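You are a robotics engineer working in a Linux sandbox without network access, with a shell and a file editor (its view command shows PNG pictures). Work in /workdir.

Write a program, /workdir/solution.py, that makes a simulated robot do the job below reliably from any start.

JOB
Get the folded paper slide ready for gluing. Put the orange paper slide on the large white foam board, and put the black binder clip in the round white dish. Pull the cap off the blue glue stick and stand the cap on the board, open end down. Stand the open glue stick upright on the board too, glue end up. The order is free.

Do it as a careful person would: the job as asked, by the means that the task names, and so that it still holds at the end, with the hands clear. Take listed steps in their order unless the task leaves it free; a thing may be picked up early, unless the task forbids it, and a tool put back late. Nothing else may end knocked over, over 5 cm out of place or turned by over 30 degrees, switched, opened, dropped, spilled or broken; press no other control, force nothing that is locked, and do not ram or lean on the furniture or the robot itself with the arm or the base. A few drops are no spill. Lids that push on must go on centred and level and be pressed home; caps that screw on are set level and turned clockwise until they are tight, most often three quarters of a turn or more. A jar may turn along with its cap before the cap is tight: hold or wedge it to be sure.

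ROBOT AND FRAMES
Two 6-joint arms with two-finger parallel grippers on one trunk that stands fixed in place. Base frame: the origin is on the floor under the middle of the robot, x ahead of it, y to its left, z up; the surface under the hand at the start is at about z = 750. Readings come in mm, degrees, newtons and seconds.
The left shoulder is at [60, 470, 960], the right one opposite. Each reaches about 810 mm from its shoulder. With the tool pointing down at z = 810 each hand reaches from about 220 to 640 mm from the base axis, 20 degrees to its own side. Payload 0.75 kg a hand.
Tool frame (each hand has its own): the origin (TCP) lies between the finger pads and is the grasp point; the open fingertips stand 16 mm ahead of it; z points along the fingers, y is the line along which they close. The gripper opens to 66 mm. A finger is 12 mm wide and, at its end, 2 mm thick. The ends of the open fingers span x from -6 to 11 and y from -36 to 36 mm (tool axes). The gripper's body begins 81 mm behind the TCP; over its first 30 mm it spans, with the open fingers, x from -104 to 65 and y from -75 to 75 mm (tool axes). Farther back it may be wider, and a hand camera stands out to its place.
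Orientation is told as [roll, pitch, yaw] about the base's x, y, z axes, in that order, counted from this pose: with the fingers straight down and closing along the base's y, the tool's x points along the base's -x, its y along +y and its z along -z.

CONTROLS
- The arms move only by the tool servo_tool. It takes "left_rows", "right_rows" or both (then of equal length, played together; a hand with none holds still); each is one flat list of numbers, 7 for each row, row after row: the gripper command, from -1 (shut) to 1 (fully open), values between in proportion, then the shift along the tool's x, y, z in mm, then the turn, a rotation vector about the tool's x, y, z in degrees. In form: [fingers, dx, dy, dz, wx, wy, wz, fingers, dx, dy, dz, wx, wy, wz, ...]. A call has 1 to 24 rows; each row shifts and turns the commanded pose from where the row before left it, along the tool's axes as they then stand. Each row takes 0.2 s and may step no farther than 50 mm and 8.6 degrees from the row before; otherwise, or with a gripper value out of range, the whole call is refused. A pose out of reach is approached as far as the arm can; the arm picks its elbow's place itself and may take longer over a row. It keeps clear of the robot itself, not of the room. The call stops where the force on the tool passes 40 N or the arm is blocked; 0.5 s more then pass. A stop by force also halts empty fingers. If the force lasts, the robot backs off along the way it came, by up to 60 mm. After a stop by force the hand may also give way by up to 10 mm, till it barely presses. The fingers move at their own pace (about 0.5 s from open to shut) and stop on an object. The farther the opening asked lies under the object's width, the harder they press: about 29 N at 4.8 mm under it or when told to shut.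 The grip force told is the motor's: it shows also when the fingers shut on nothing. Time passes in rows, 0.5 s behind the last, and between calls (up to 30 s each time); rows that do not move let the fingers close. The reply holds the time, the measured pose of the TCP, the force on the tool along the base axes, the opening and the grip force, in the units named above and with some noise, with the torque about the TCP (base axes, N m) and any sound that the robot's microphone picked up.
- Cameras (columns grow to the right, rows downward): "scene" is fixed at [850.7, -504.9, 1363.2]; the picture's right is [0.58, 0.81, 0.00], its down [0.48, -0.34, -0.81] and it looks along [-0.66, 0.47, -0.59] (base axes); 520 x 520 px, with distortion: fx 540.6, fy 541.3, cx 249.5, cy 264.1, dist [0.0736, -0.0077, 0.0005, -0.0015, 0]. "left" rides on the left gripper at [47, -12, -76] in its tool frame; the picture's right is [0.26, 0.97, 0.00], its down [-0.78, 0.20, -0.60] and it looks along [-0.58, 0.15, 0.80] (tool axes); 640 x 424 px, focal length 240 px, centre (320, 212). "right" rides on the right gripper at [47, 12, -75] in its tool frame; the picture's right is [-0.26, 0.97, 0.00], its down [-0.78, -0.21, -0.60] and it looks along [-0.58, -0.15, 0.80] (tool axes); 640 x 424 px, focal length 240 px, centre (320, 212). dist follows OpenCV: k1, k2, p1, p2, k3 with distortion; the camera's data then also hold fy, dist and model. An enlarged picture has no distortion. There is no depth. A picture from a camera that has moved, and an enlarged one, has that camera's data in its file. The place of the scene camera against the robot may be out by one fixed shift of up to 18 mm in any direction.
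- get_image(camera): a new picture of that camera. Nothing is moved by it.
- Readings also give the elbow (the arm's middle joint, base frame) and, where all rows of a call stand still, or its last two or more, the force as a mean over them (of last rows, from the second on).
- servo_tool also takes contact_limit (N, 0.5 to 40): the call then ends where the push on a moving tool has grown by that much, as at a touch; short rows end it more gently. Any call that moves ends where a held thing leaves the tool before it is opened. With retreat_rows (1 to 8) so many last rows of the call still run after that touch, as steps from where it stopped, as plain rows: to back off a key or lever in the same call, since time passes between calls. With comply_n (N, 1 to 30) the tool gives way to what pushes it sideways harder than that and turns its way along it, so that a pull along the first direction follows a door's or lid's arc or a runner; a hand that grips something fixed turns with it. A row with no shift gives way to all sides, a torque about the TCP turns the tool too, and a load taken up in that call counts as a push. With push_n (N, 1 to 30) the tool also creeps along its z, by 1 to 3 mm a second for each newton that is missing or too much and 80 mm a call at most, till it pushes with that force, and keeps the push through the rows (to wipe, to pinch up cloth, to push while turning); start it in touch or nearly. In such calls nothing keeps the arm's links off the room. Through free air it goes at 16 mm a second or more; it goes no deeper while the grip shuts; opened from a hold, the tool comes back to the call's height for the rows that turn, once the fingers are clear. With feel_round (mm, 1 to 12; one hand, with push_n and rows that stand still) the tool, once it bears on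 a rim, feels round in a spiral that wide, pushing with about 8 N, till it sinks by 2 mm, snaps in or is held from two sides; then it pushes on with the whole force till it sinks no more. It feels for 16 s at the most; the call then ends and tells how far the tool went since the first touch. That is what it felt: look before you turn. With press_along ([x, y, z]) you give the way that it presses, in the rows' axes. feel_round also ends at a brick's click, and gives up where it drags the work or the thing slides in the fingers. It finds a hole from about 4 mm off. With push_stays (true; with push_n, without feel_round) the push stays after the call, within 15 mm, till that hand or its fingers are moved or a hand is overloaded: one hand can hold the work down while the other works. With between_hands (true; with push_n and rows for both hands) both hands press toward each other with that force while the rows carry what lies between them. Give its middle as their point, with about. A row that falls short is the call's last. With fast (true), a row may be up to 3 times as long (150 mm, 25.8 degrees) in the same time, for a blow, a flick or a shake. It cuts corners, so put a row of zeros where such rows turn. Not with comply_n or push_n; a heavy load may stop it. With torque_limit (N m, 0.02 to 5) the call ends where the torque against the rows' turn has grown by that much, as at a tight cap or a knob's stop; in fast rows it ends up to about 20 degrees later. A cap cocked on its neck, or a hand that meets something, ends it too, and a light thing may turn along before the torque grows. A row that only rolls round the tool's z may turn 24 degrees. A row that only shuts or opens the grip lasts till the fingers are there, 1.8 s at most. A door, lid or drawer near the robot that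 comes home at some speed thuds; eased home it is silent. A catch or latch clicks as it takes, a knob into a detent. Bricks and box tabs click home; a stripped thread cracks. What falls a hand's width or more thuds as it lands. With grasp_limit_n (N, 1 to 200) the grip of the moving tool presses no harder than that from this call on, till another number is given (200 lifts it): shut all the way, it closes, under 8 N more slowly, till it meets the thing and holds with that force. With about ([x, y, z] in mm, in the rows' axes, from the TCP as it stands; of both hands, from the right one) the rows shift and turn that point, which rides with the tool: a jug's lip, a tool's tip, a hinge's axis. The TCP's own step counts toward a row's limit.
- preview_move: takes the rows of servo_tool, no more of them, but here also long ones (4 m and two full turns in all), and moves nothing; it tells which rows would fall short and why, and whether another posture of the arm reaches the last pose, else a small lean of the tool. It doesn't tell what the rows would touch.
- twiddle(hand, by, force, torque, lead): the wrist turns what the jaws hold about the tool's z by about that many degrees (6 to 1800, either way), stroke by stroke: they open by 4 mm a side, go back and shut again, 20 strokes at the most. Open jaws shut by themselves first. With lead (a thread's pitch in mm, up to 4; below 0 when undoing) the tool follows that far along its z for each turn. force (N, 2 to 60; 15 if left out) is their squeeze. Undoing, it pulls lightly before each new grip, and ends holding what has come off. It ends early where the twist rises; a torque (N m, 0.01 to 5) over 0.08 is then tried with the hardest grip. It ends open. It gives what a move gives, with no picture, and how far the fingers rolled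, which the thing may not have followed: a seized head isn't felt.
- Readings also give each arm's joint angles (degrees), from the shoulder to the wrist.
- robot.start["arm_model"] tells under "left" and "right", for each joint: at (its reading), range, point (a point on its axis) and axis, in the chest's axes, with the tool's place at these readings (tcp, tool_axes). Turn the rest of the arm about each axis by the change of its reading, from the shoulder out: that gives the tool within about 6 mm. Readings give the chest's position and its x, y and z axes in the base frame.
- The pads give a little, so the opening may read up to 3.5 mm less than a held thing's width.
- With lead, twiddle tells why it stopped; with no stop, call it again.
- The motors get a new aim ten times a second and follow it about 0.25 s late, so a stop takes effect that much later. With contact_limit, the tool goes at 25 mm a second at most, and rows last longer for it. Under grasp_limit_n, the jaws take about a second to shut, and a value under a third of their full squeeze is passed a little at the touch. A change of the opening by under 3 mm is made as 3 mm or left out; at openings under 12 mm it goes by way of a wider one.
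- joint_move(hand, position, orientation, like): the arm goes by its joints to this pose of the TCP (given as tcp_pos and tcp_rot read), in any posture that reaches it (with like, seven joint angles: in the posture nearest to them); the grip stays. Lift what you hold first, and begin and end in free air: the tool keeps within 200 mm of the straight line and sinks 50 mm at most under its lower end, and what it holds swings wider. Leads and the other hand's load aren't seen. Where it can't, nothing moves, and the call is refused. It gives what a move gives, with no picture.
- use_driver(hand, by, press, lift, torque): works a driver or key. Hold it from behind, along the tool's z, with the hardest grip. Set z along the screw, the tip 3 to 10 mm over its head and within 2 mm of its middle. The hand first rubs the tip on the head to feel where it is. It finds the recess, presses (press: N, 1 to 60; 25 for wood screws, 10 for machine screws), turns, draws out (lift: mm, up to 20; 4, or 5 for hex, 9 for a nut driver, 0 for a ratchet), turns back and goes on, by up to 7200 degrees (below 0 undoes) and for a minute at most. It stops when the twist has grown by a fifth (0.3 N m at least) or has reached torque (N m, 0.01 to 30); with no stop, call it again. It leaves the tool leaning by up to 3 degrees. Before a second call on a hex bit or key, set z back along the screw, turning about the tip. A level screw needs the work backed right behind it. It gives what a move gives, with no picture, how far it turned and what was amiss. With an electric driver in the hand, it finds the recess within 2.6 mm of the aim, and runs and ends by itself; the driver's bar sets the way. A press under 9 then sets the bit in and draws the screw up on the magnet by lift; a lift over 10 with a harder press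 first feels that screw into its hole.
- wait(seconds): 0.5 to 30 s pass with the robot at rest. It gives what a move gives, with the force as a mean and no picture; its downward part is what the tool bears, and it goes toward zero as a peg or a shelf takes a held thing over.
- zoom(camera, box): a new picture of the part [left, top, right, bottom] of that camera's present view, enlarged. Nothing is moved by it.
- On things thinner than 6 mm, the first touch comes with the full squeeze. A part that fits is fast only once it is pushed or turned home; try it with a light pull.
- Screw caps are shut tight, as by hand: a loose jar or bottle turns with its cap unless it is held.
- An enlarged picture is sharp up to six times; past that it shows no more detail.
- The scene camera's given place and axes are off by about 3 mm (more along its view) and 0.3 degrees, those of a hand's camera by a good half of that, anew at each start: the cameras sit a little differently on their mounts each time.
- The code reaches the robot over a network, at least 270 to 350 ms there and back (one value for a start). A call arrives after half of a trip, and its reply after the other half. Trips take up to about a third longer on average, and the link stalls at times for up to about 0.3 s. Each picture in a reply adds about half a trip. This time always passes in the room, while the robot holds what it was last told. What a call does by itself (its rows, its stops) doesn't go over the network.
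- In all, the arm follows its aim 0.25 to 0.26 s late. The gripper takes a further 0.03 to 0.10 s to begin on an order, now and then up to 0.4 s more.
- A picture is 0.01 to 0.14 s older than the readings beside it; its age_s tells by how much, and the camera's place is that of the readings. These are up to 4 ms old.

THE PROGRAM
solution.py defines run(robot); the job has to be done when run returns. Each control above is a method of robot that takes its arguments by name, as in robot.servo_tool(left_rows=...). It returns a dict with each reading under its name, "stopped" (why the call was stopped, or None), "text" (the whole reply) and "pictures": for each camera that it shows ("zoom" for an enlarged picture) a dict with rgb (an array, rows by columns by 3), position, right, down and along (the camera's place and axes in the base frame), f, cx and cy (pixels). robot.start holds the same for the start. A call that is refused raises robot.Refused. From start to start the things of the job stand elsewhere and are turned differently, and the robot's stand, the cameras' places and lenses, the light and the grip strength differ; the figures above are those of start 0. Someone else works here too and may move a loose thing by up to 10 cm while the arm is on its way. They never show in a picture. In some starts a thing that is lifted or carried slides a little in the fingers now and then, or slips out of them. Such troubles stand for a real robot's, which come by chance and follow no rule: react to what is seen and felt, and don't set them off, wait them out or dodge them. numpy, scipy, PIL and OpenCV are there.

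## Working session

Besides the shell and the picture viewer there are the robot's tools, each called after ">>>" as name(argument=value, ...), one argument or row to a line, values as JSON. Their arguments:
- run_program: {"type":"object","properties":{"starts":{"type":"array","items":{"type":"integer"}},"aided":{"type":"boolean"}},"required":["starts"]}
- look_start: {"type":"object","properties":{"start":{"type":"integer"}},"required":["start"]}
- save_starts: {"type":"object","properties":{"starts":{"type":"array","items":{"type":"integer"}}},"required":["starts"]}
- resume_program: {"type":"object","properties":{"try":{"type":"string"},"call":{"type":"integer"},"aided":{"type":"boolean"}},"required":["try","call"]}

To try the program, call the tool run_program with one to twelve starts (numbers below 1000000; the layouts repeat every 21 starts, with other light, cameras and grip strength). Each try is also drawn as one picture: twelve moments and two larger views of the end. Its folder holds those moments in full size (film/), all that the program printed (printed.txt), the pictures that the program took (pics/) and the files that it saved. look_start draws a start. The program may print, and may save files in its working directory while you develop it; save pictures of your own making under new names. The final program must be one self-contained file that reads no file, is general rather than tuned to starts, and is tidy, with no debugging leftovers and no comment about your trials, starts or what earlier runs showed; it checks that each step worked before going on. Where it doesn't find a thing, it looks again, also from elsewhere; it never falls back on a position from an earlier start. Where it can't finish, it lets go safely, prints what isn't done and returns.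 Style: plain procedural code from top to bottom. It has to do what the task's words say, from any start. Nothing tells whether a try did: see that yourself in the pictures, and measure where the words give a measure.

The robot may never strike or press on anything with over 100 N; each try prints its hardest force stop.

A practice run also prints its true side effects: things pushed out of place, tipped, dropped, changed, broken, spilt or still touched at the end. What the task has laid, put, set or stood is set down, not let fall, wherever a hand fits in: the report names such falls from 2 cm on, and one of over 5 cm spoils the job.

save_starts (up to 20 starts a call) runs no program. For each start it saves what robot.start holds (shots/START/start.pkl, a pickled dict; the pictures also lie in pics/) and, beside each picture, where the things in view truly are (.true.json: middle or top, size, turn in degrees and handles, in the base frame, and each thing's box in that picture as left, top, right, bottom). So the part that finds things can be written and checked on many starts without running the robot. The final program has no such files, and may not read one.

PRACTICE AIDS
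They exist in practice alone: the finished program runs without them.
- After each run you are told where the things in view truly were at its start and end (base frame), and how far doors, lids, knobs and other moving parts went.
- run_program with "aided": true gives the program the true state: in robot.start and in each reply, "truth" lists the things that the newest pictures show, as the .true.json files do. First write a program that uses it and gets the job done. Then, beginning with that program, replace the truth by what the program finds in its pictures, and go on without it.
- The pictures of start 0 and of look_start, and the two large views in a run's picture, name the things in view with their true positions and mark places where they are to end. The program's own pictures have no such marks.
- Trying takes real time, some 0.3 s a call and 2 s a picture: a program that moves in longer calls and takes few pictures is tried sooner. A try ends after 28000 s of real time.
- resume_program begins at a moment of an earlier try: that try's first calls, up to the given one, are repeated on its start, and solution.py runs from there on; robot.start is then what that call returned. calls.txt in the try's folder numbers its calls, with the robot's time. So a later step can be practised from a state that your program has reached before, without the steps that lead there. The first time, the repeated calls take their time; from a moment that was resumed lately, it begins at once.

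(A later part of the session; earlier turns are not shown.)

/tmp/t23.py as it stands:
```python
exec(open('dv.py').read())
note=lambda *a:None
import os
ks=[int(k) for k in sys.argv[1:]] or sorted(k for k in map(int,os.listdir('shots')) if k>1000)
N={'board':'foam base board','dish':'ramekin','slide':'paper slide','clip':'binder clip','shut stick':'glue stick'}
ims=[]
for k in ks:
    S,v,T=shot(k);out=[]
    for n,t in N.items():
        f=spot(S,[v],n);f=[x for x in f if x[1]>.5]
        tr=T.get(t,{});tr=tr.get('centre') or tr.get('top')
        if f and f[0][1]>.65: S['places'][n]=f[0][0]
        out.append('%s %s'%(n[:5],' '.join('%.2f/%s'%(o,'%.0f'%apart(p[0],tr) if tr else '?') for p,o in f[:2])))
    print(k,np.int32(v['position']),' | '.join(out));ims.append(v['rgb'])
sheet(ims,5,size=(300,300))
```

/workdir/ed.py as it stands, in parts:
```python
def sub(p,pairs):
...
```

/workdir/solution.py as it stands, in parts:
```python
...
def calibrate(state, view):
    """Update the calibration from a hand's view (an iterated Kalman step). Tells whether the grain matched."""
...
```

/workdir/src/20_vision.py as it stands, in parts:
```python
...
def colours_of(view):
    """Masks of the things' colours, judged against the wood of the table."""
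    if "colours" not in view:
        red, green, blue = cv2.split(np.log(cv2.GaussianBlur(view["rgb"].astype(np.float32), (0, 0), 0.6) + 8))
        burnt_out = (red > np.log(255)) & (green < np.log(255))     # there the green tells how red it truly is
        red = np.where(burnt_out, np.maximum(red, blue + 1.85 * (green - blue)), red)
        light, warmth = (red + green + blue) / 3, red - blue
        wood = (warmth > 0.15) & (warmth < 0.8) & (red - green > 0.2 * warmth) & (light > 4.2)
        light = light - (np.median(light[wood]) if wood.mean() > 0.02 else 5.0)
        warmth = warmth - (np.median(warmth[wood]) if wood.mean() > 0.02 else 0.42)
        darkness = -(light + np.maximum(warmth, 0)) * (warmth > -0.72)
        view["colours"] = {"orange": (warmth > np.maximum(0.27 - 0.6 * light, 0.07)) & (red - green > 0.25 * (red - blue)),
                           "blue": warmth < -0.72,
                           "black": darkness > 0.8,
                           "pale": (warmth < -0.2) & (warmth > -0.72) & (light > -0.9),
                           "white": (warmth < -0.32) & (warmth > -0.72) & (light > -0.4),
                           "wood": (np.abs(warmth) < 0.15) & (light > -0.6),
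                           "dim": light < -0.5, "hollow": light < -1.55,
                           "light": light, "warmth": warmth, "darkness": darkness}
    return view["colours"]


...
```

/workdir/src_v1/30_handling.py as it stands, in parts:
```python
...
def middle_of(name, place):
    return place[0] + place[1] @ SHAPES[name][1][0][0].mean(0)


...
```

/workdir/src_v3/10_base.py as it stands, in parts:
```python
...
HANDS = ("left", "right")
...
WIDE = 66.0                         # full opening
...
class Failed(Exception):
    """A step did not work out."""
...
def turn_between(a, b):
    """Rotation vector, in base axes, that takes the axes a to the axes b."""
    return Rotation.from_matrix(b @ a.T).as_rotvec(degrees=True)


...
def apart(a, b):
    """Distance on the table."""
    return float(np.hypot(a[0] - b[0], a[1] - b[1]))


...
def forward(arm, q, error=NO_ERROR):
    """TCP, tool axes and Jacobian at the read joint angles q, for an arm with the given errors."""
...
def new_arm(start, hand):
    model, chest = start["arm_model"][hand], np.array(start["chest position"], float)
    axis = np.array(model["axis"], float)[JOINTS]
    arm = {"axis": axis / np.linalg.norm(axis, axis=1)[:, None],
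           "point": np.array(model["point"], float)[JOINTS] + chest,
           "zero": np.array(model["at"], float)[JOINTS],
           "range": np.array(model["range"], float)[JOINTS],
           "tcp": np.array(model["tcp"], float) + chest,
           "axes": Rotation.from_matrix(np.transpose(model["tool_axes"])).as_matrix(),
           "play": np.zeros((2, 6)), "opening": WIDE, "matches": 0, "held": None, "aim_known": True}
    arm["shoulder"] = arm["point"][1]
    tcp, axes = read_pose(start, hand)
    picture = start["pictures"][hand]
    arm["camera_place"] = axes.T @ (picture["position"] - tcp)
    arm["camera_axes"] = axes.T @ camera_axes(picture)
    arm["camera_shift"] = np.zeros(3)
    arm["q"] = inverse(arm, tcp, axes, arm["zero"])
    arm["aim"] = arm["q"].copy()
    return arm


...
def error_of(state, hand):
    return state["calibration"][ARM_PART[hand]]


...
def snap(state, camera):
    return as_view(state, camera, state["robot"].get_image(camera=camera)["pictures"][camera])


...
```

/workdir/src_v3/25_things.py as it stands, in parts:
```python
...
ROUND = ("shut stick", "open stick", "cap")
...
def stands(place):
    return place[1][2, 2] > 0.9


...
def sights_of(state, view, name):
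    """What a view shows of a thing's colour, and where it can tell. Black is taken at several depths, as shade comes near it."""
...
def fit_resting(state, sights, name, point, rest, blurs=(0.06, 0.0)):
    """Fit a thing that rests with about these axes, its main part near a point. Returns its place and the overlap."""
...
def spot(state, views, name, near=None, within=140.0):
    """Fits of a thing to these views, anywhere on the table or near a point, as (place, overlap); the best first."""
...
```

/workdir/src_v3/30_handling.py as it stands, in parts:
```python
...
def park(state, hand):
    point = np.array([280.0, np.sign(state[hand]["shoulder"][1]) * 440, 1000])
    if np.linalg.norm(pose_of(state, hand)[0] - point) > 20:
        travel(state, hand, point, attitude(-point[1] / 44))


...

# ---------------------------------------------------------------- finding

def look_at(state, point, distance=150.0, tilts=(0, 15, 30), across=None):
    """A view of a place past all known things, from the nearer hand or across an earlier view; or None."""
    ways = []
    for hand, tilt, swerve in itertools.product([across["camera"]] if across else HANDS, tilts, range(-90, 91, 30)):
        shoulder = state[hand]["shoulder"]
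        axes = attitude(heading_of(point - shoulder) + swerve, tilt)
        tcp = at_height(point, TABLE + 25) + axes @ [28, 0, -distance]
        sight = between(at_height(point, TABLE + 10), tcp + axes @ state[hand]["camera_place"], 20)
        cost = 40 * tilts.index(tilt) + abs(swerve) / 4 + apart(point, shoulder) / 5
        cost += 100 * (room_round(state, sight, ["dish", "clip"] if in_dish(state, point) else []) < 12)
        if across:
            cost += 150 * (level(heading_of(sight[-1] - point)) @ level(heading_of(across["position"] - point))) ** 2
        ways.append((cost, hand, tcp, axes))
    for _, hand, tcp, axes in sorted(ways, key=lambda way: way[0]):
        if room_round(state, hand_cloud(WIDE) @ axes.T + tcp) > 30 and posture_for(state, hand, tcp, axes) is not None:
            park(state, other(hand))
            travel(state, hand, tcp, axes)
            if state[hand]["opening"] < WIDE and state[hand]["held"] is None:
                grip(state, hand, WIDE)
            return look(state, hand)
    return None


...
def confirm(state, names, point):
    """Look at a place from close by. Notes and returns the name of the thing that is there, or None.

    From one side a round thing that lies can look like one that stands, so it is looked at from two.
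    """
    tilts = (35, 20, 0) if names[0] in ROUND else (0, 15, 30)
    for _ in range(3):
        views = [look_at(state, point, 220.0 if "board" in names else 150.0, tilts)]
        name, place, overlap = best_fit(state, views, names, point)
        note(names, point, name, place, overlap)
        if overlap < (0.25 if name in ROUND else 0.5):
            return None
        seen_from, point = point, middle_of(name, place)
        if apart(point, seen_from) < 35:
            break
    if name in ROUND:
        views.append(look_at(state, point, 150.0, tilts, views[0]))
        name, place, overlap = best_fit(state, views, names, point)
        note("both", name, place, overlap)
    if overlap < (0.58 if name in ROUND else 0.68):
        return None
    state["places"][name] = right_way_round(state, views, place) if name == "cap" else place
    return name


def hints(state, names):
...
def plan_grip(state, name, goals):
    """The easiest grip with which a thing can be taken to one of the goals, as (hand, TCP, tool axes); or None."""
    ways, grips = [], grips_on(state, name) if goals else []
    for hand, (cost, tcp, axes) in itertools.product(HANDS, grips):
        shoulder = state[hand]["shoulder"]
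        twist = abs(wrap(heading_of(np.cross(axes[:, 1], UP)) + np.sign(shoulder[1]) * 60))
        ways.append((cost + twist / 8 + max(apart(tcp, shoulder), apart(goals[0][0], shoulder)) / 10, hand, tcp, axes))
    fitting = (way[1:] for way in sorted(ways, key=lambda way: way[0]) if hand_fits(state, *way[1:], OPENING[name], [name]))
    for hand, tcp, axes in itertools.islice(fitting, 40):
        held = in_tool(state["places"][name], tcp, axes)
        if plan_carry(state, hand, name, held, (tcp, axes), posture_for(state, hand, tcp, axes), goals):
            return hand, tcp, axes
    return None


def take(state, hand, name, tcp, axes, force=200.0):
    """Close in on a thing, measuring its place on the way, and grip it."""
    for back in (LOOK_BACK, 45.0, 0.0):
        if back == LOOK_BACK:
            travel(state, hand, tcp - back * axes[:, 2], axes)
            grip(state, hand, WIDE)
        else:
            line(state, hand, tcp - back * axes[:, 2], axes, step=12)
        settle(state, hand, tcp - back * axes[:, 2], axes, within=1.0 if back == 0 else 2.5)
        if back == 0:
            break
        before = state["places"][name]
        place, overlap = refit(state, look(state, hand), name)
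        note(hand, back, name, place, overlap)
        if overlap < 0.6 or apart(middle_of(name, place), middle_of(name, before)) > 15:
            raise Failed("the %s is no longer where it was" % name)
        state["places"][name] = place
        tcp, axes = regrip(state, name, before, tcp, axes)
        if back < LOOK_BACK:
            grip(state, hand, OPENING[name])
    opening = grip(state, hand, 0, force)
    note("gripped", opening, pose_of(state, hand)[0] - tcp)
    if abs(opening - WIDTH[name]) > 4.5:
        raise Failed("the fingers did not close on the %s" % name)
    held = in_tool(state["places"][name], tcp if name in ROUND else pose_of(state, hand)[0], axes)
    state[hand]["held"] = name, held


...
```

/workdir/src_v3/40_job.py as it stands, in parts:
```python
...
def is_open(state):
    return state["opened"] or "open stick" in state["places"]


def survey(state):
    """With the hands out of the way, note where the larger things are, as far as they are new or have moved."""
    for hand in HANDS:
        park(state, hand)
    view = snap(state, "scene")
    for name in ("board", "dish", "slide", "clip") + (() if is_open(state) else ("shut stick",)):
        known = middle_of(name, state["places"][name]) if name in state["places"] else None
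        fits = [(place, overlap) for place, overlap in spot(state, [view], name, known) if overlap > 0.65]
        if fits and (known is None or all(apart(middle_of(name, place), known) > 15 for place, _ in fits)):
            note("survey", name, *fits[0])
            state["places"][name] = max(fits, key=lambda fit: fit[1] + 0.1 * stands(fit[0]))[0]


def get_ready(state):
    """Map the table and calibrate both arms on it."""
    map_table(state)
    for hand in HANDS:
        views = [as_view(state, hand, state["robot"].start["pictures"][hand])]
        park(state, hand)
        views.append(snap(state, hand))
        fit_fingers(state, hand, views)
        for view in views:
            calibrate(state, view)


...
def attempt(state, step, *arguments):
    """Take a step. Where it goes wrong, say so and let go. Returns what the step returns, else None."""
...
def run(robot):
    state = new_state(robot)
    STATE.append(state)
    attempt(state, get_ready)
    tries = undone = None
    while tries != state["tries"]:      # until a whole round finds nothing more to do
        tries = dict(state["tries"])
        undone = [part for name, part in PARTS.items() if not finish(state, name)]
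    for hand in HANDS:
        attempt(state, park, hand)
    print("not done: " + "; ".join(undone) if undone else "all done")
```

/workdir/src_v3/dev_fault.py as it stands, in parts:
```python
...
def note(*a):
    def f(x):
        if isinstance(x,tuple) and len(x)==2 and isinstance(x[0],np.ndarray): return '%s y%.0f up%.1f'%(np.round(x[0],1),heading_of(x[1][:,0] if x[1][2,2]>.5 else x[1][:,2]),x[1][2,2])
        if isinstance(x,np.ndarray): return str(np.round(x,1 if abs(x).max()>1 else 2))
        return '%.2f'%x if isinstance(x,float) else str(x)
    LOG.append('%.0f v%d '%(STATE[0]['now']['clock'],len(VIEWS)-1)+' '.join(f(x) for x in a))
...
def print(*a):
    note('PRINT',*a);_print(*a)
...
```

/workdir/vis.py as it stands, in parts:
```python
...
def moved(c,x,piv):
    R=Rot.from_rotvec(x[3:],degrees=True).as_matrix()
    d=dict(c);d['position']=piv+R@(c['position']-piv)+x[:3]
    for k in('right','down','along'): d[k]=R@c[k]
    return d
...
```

View /tmp/a.png

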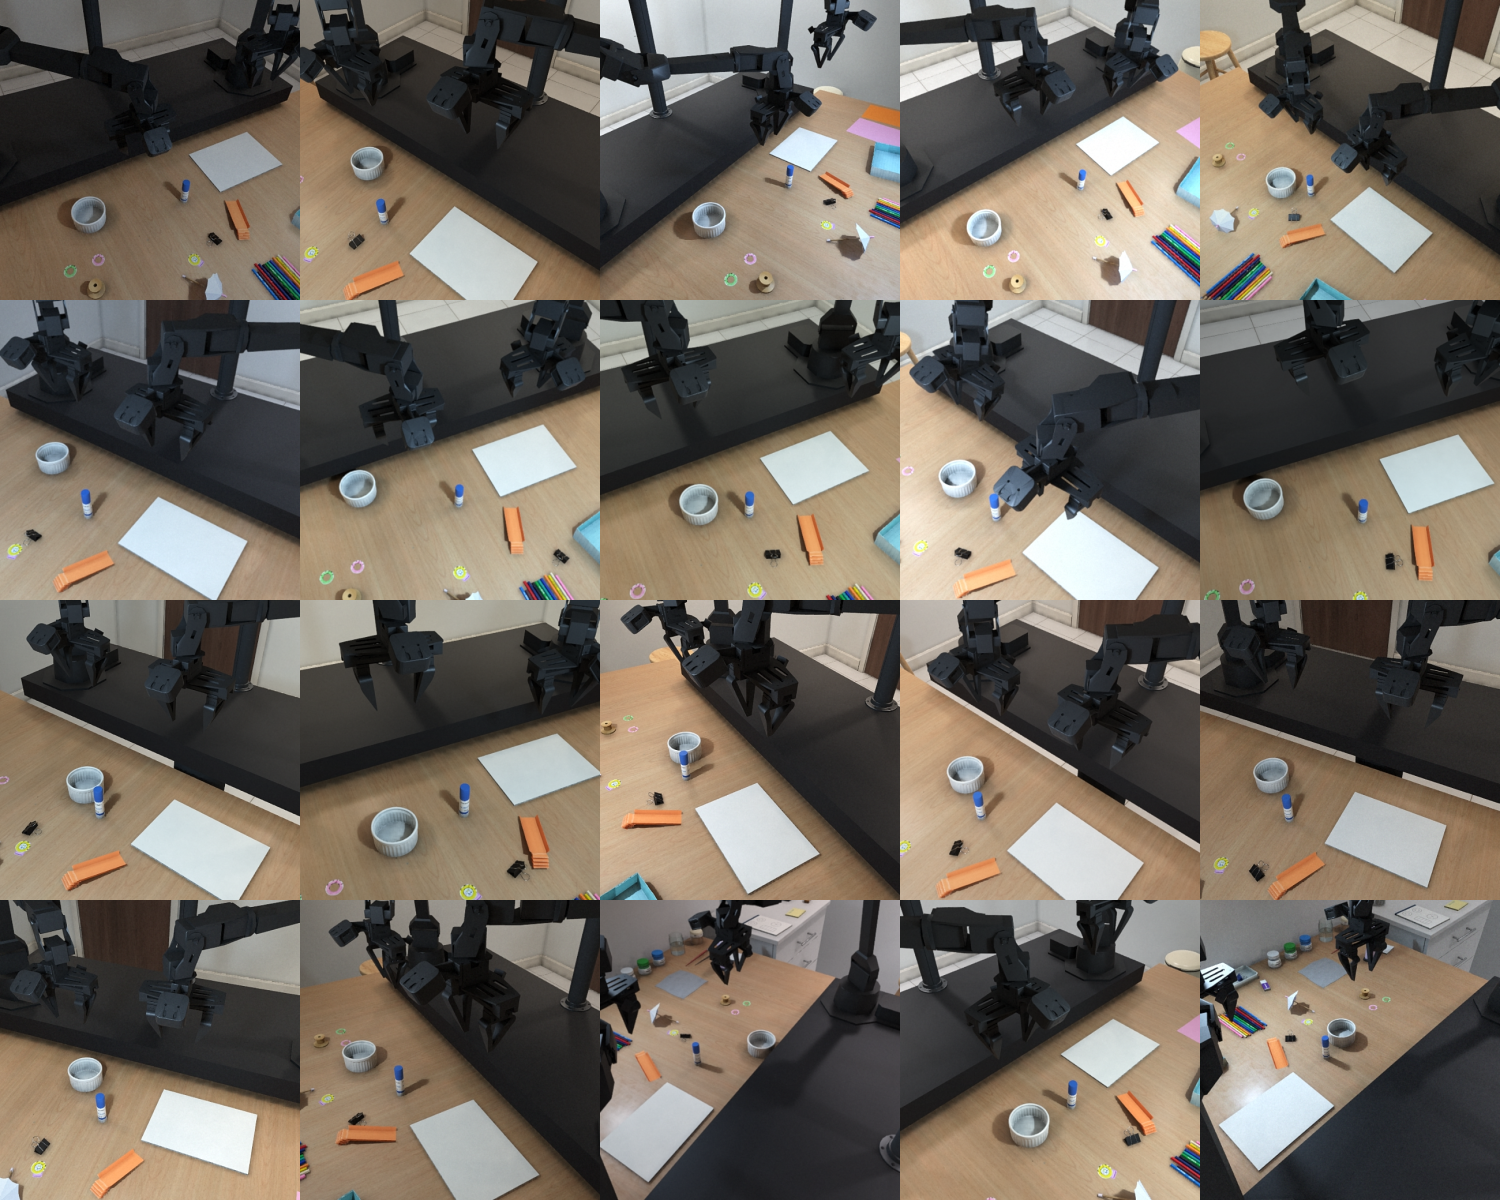

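```bash
cd /workdir && python3 - <<'EOF'
from ed import sub
sub('20_vision.py',[('''        burnt_out = (red > np.log(255)) & (green < np.log(255))     # there the green tells how red it truly is
        red = np.where(burnt_out, np.maximum(red, blue + 1.85 * (green - blue)), red)
''','''        full = np.log(255)      # where only the red is burnt out, the green tells how red it is
        red = np.where((red > full) & (green < full), np.maximum(red, blue + 1.85 * (green - blue)), red)
'''),
('''"white": (warmth < -0.32) & (warmth > -0.72) & (light > -0.4),''','''"white": (warmth < -0.32) & (warmth > -0.72) & (light > -0.4) | (np.minimum(red, blue) > full),''')])
sub('10_base.py',[('''"play": np.zeros((2, 6)), "opening": WIDE, "matches": 0, "held": None, "aim_known": True}''',
'''"play": np.zeros((2, 6)), "opening": WIDE, "matches": 0, "held": None, "aim_known": True, "bad_poses": []}''')])
sub('30_handling.py',[('''# ---------------------------------------------------------------- finding
''','''# ---------------------------------------------------------------- finding

def misgiving(state, hand, tcp, axes):
    """An added cost for poses like those from which a thing was not made out, as may happen in glare."""
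    return 80 * sum(np.linalg.norm(tcp - point) < 60 and np.linalg.norm(turn_between(axes, turned)) < 25
                    for point, turned in state[hand]["bad_poses"])

'''),
('''        cost = 40 * tilts.index(tilt) + abs(swerve) / 4 + apart(point, shoulder) / 5
''','''        cost = 40 * tilts.index(tilt) + abs(swerve) / 4 + apart(point, shoulder) / 5 + misgiving(state, hand, tcp, axes)
'''),
('''        if overlap < (0.25 if name in ROUND else 0.5):
            return None
        seen_from, point = point, middle_of(name, place)
        if apart(point, seen_from) < 35:
            break
    if name in ROUND:
''','''        if overlap < (0.25 if name in ROUND else 0.5):
            break
        seen_from, point = point, middle_of(name, place)
        if apart(point, seen_from) < 35:
            break
    if name in ROUND and overlap >= 0.25:
'''),
('''    if overlap < (0.58 if name in ROUND else 0.68):
        return None
''','''    if overlap < (0.58 if name in ROUND else 0.68):
        for view in filter(None, views):
            hand = view["camera"]
            state[hand]["bad_poses"].append(forward(state[hand], view["q"], error_of(state, hand))[:2])
        return None
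'''),
('''        ways.append((cost + twist / 8 + max(apart(tcp, shoulder), apart(goals[0][0], shoulder)) / 10, hand, tcp, axes))
''','''        cost += twist / 8 + max(apart(tcp, shoulder), apart(goals[0][0], shoulder)) / 10
        ways.append((cost + misgiving(state, hand, tcp, axes), hand, tcp, axes))
'''),
('''            raise Failed("the %s is no longer where it was" % name)
''','''            state[hand]["bad_poses"].append((tcp, axes))
            raise Failed("the %s does not show where it was" % name)
''')])
sub('40_job.py',[(('''def survey(state):''','''def get_ready(state):'''),'''def survey(state):
    """With the hands out of the way, note where the larger things are, as far as they are new or have moved."""
    for hand in HANDS:
        park(state, hand)
    view = snap(state, "scene")
    for name in ("board", "dish", "slide", "clip") + (() if is_open(state) else ("shut stick",)):
        known, least = None, 0.65
        if name in state["places"]:
            known, axes = middle_of(name, state["places"][name]), state["places"][name][1]
            if name != "dish":
                least = max(least, 0.15 + fit_resting(state, sights_of(state, view, name)[:1], name, known, axes, ())[1])
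        fits = [(place, overlap) for place, overlap in spot(state, [view], name, known) if overlap > 0.65]
        if known is not None and any(apart(middle_of(name, place), known) < 15 for place, _ in fits):
            continue
        if fits and fits[0][1] > least:
            note("survey", name, *fits[0])
            state["places"][name] = max(fits, key=lambda fit: fit[1] + 0.1 * stands(fit[0]))[0]


''')])
print(open('src/40_job.py').read().split('def survey')[1][:1700]); print(open('ed.py').read())
EOF
```

```text
(state):
    """With the hands out of the way, note where the larger things are, as far as they are new or have moved."""
    for hand in HANDS:
        park(state, hand)
    view = snap(state, "scene")
    for name in ("board", "dish", "slide", "clip") + (() if is_open(state) else ("shut stick",)):
        known, least = None, 0.65
        if name in state["places"]:
            known, axes = middle_of(name, state["places"][name]), state["places"][name][1]
            if name != "dish":
                least = max(least, 0.15 + fit_resting(state, sights_of(state, view, name)[:1], name, known, axes, ())[1])
        fits = [(place, overlap) for place, overlap in spot(state, [view], name, known) if overlap > 0.65]
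        if known is not None and any(apart(middle_of(name, place), known) < 15 for place, _ in fits):
            continue
        if fits and fits[0][1] > least:
            note("survey", name, *fits[0])
            state["places"][name] = max(fits, key=lambda fit: fit[1] + 0.1 * stands(fit[0]))[0]


def get_ready(state):
    """Map the table and calibrate both arms on it."""
    map_table(state)
    for hand in HANDS:
        views = [as_view(state, hand, state["robot"].start["pictures"][hand])]
        park(state, hand)
        views.append(snap(state, hand))
        fit_fingers(state, hand, views)
        for view in views:
            calibrate(state, view)


def put_aside(state, hand):
    """Lower the held thing onto the nearest free place."""
    name, held = state[hand]["held"]
    tcp, axes = pose_of(state, hand)
    corners = corners_of(name, tcp + axes @ held[0], axes @ held[1])
    cloud = np.vstack([corners, hand_cloud(WIDTH[name]) @ axes.T + tcp])

def sub(p,pairs):
    p='/workdir/src/'+p;s=open(p).read()
    for a,b in pairs:
        if isinstance(a,tuple):
            i=s.index(a[0]);j=s.index(a[1],i) if a[1] else len(s);s=s[:i]+b+s[j:]
        else:
            assert s.count(a)==1,(p,a,s.count(a));s=s.replace(a,b)
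    open(p,'w').write(s)
```

```bash
cd /workdir && python3 - <<'EOF'
from ed import sub
sub('40_job.py',[(('''def survey(state):''','''def get_ready(state):'''),'''def survey(state):
    """With the hands out of the way, note where the larger things are, as far as they are new or have moved."""
    for hand in HANDS:
        park(state, hand)
    view = snap(state, "scene")
    names = ["board"] * ("board" not in state["places"]) + ["dish", "slide", "clip"] + ["shut stick"] * (not is_open(state))
    for name in names:
        known = middle_of(name, state["places"][name]) if name in state["places"] else None
        fits = [(place, overlap) for place, overlap in spot(state, [view], name, known) if overlap > 0.65]
        if fits and (known is None or all(apart(middle_of(name, place), known) > 15 for place, _ in fits)):
            note("survey", name, *fits[0])
            state["places"][name] = max(fits, key=lambda fit: fit[1] + 0.1 * stands(fit[0]))[0]


'''),
('''    """Map the table and calibrate both arms on it."""''','''    """Map the table, calibrate both arms on it and see where the things are."""'''),
('''            calibrate(state, view)

''','''            calibrate(state, view)
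    survey(state)

'''),
('''    attempt(state, get_ready)
''','''    attempt(state, get_ready)
    for name in ("dish", "slide", "clip"):      # the hands are to keep clear of them from the first
        if name not in state["places"]:
            attempt(state, find, name)
''')])
EOF
python3 /tmp/t23.py 2068 2178 2046; ./build.sh dev_wrap.py && python3 -c "import ast;ast.parse(open('solution.py').read())"
```

```text
2068 [ 721 -441 1535] board 0.98/13 | dish 0.81/10 | slide 0.86/14 | clip 0.94/11 | shut  0.80/12 0.77/119
2178 [ 696  388 1498] board 0.94/13 | dish 0.70/14 | slide 0.86/11 | clip 0.91/14 | shut  0.83/14 0.77/109
2046 [ 657 -596 1380] board 0.98/24 | dish 0.90/17 | slide 0.79/27 | clip 0.91/20 | shut  0.84/19 0.70/154
```

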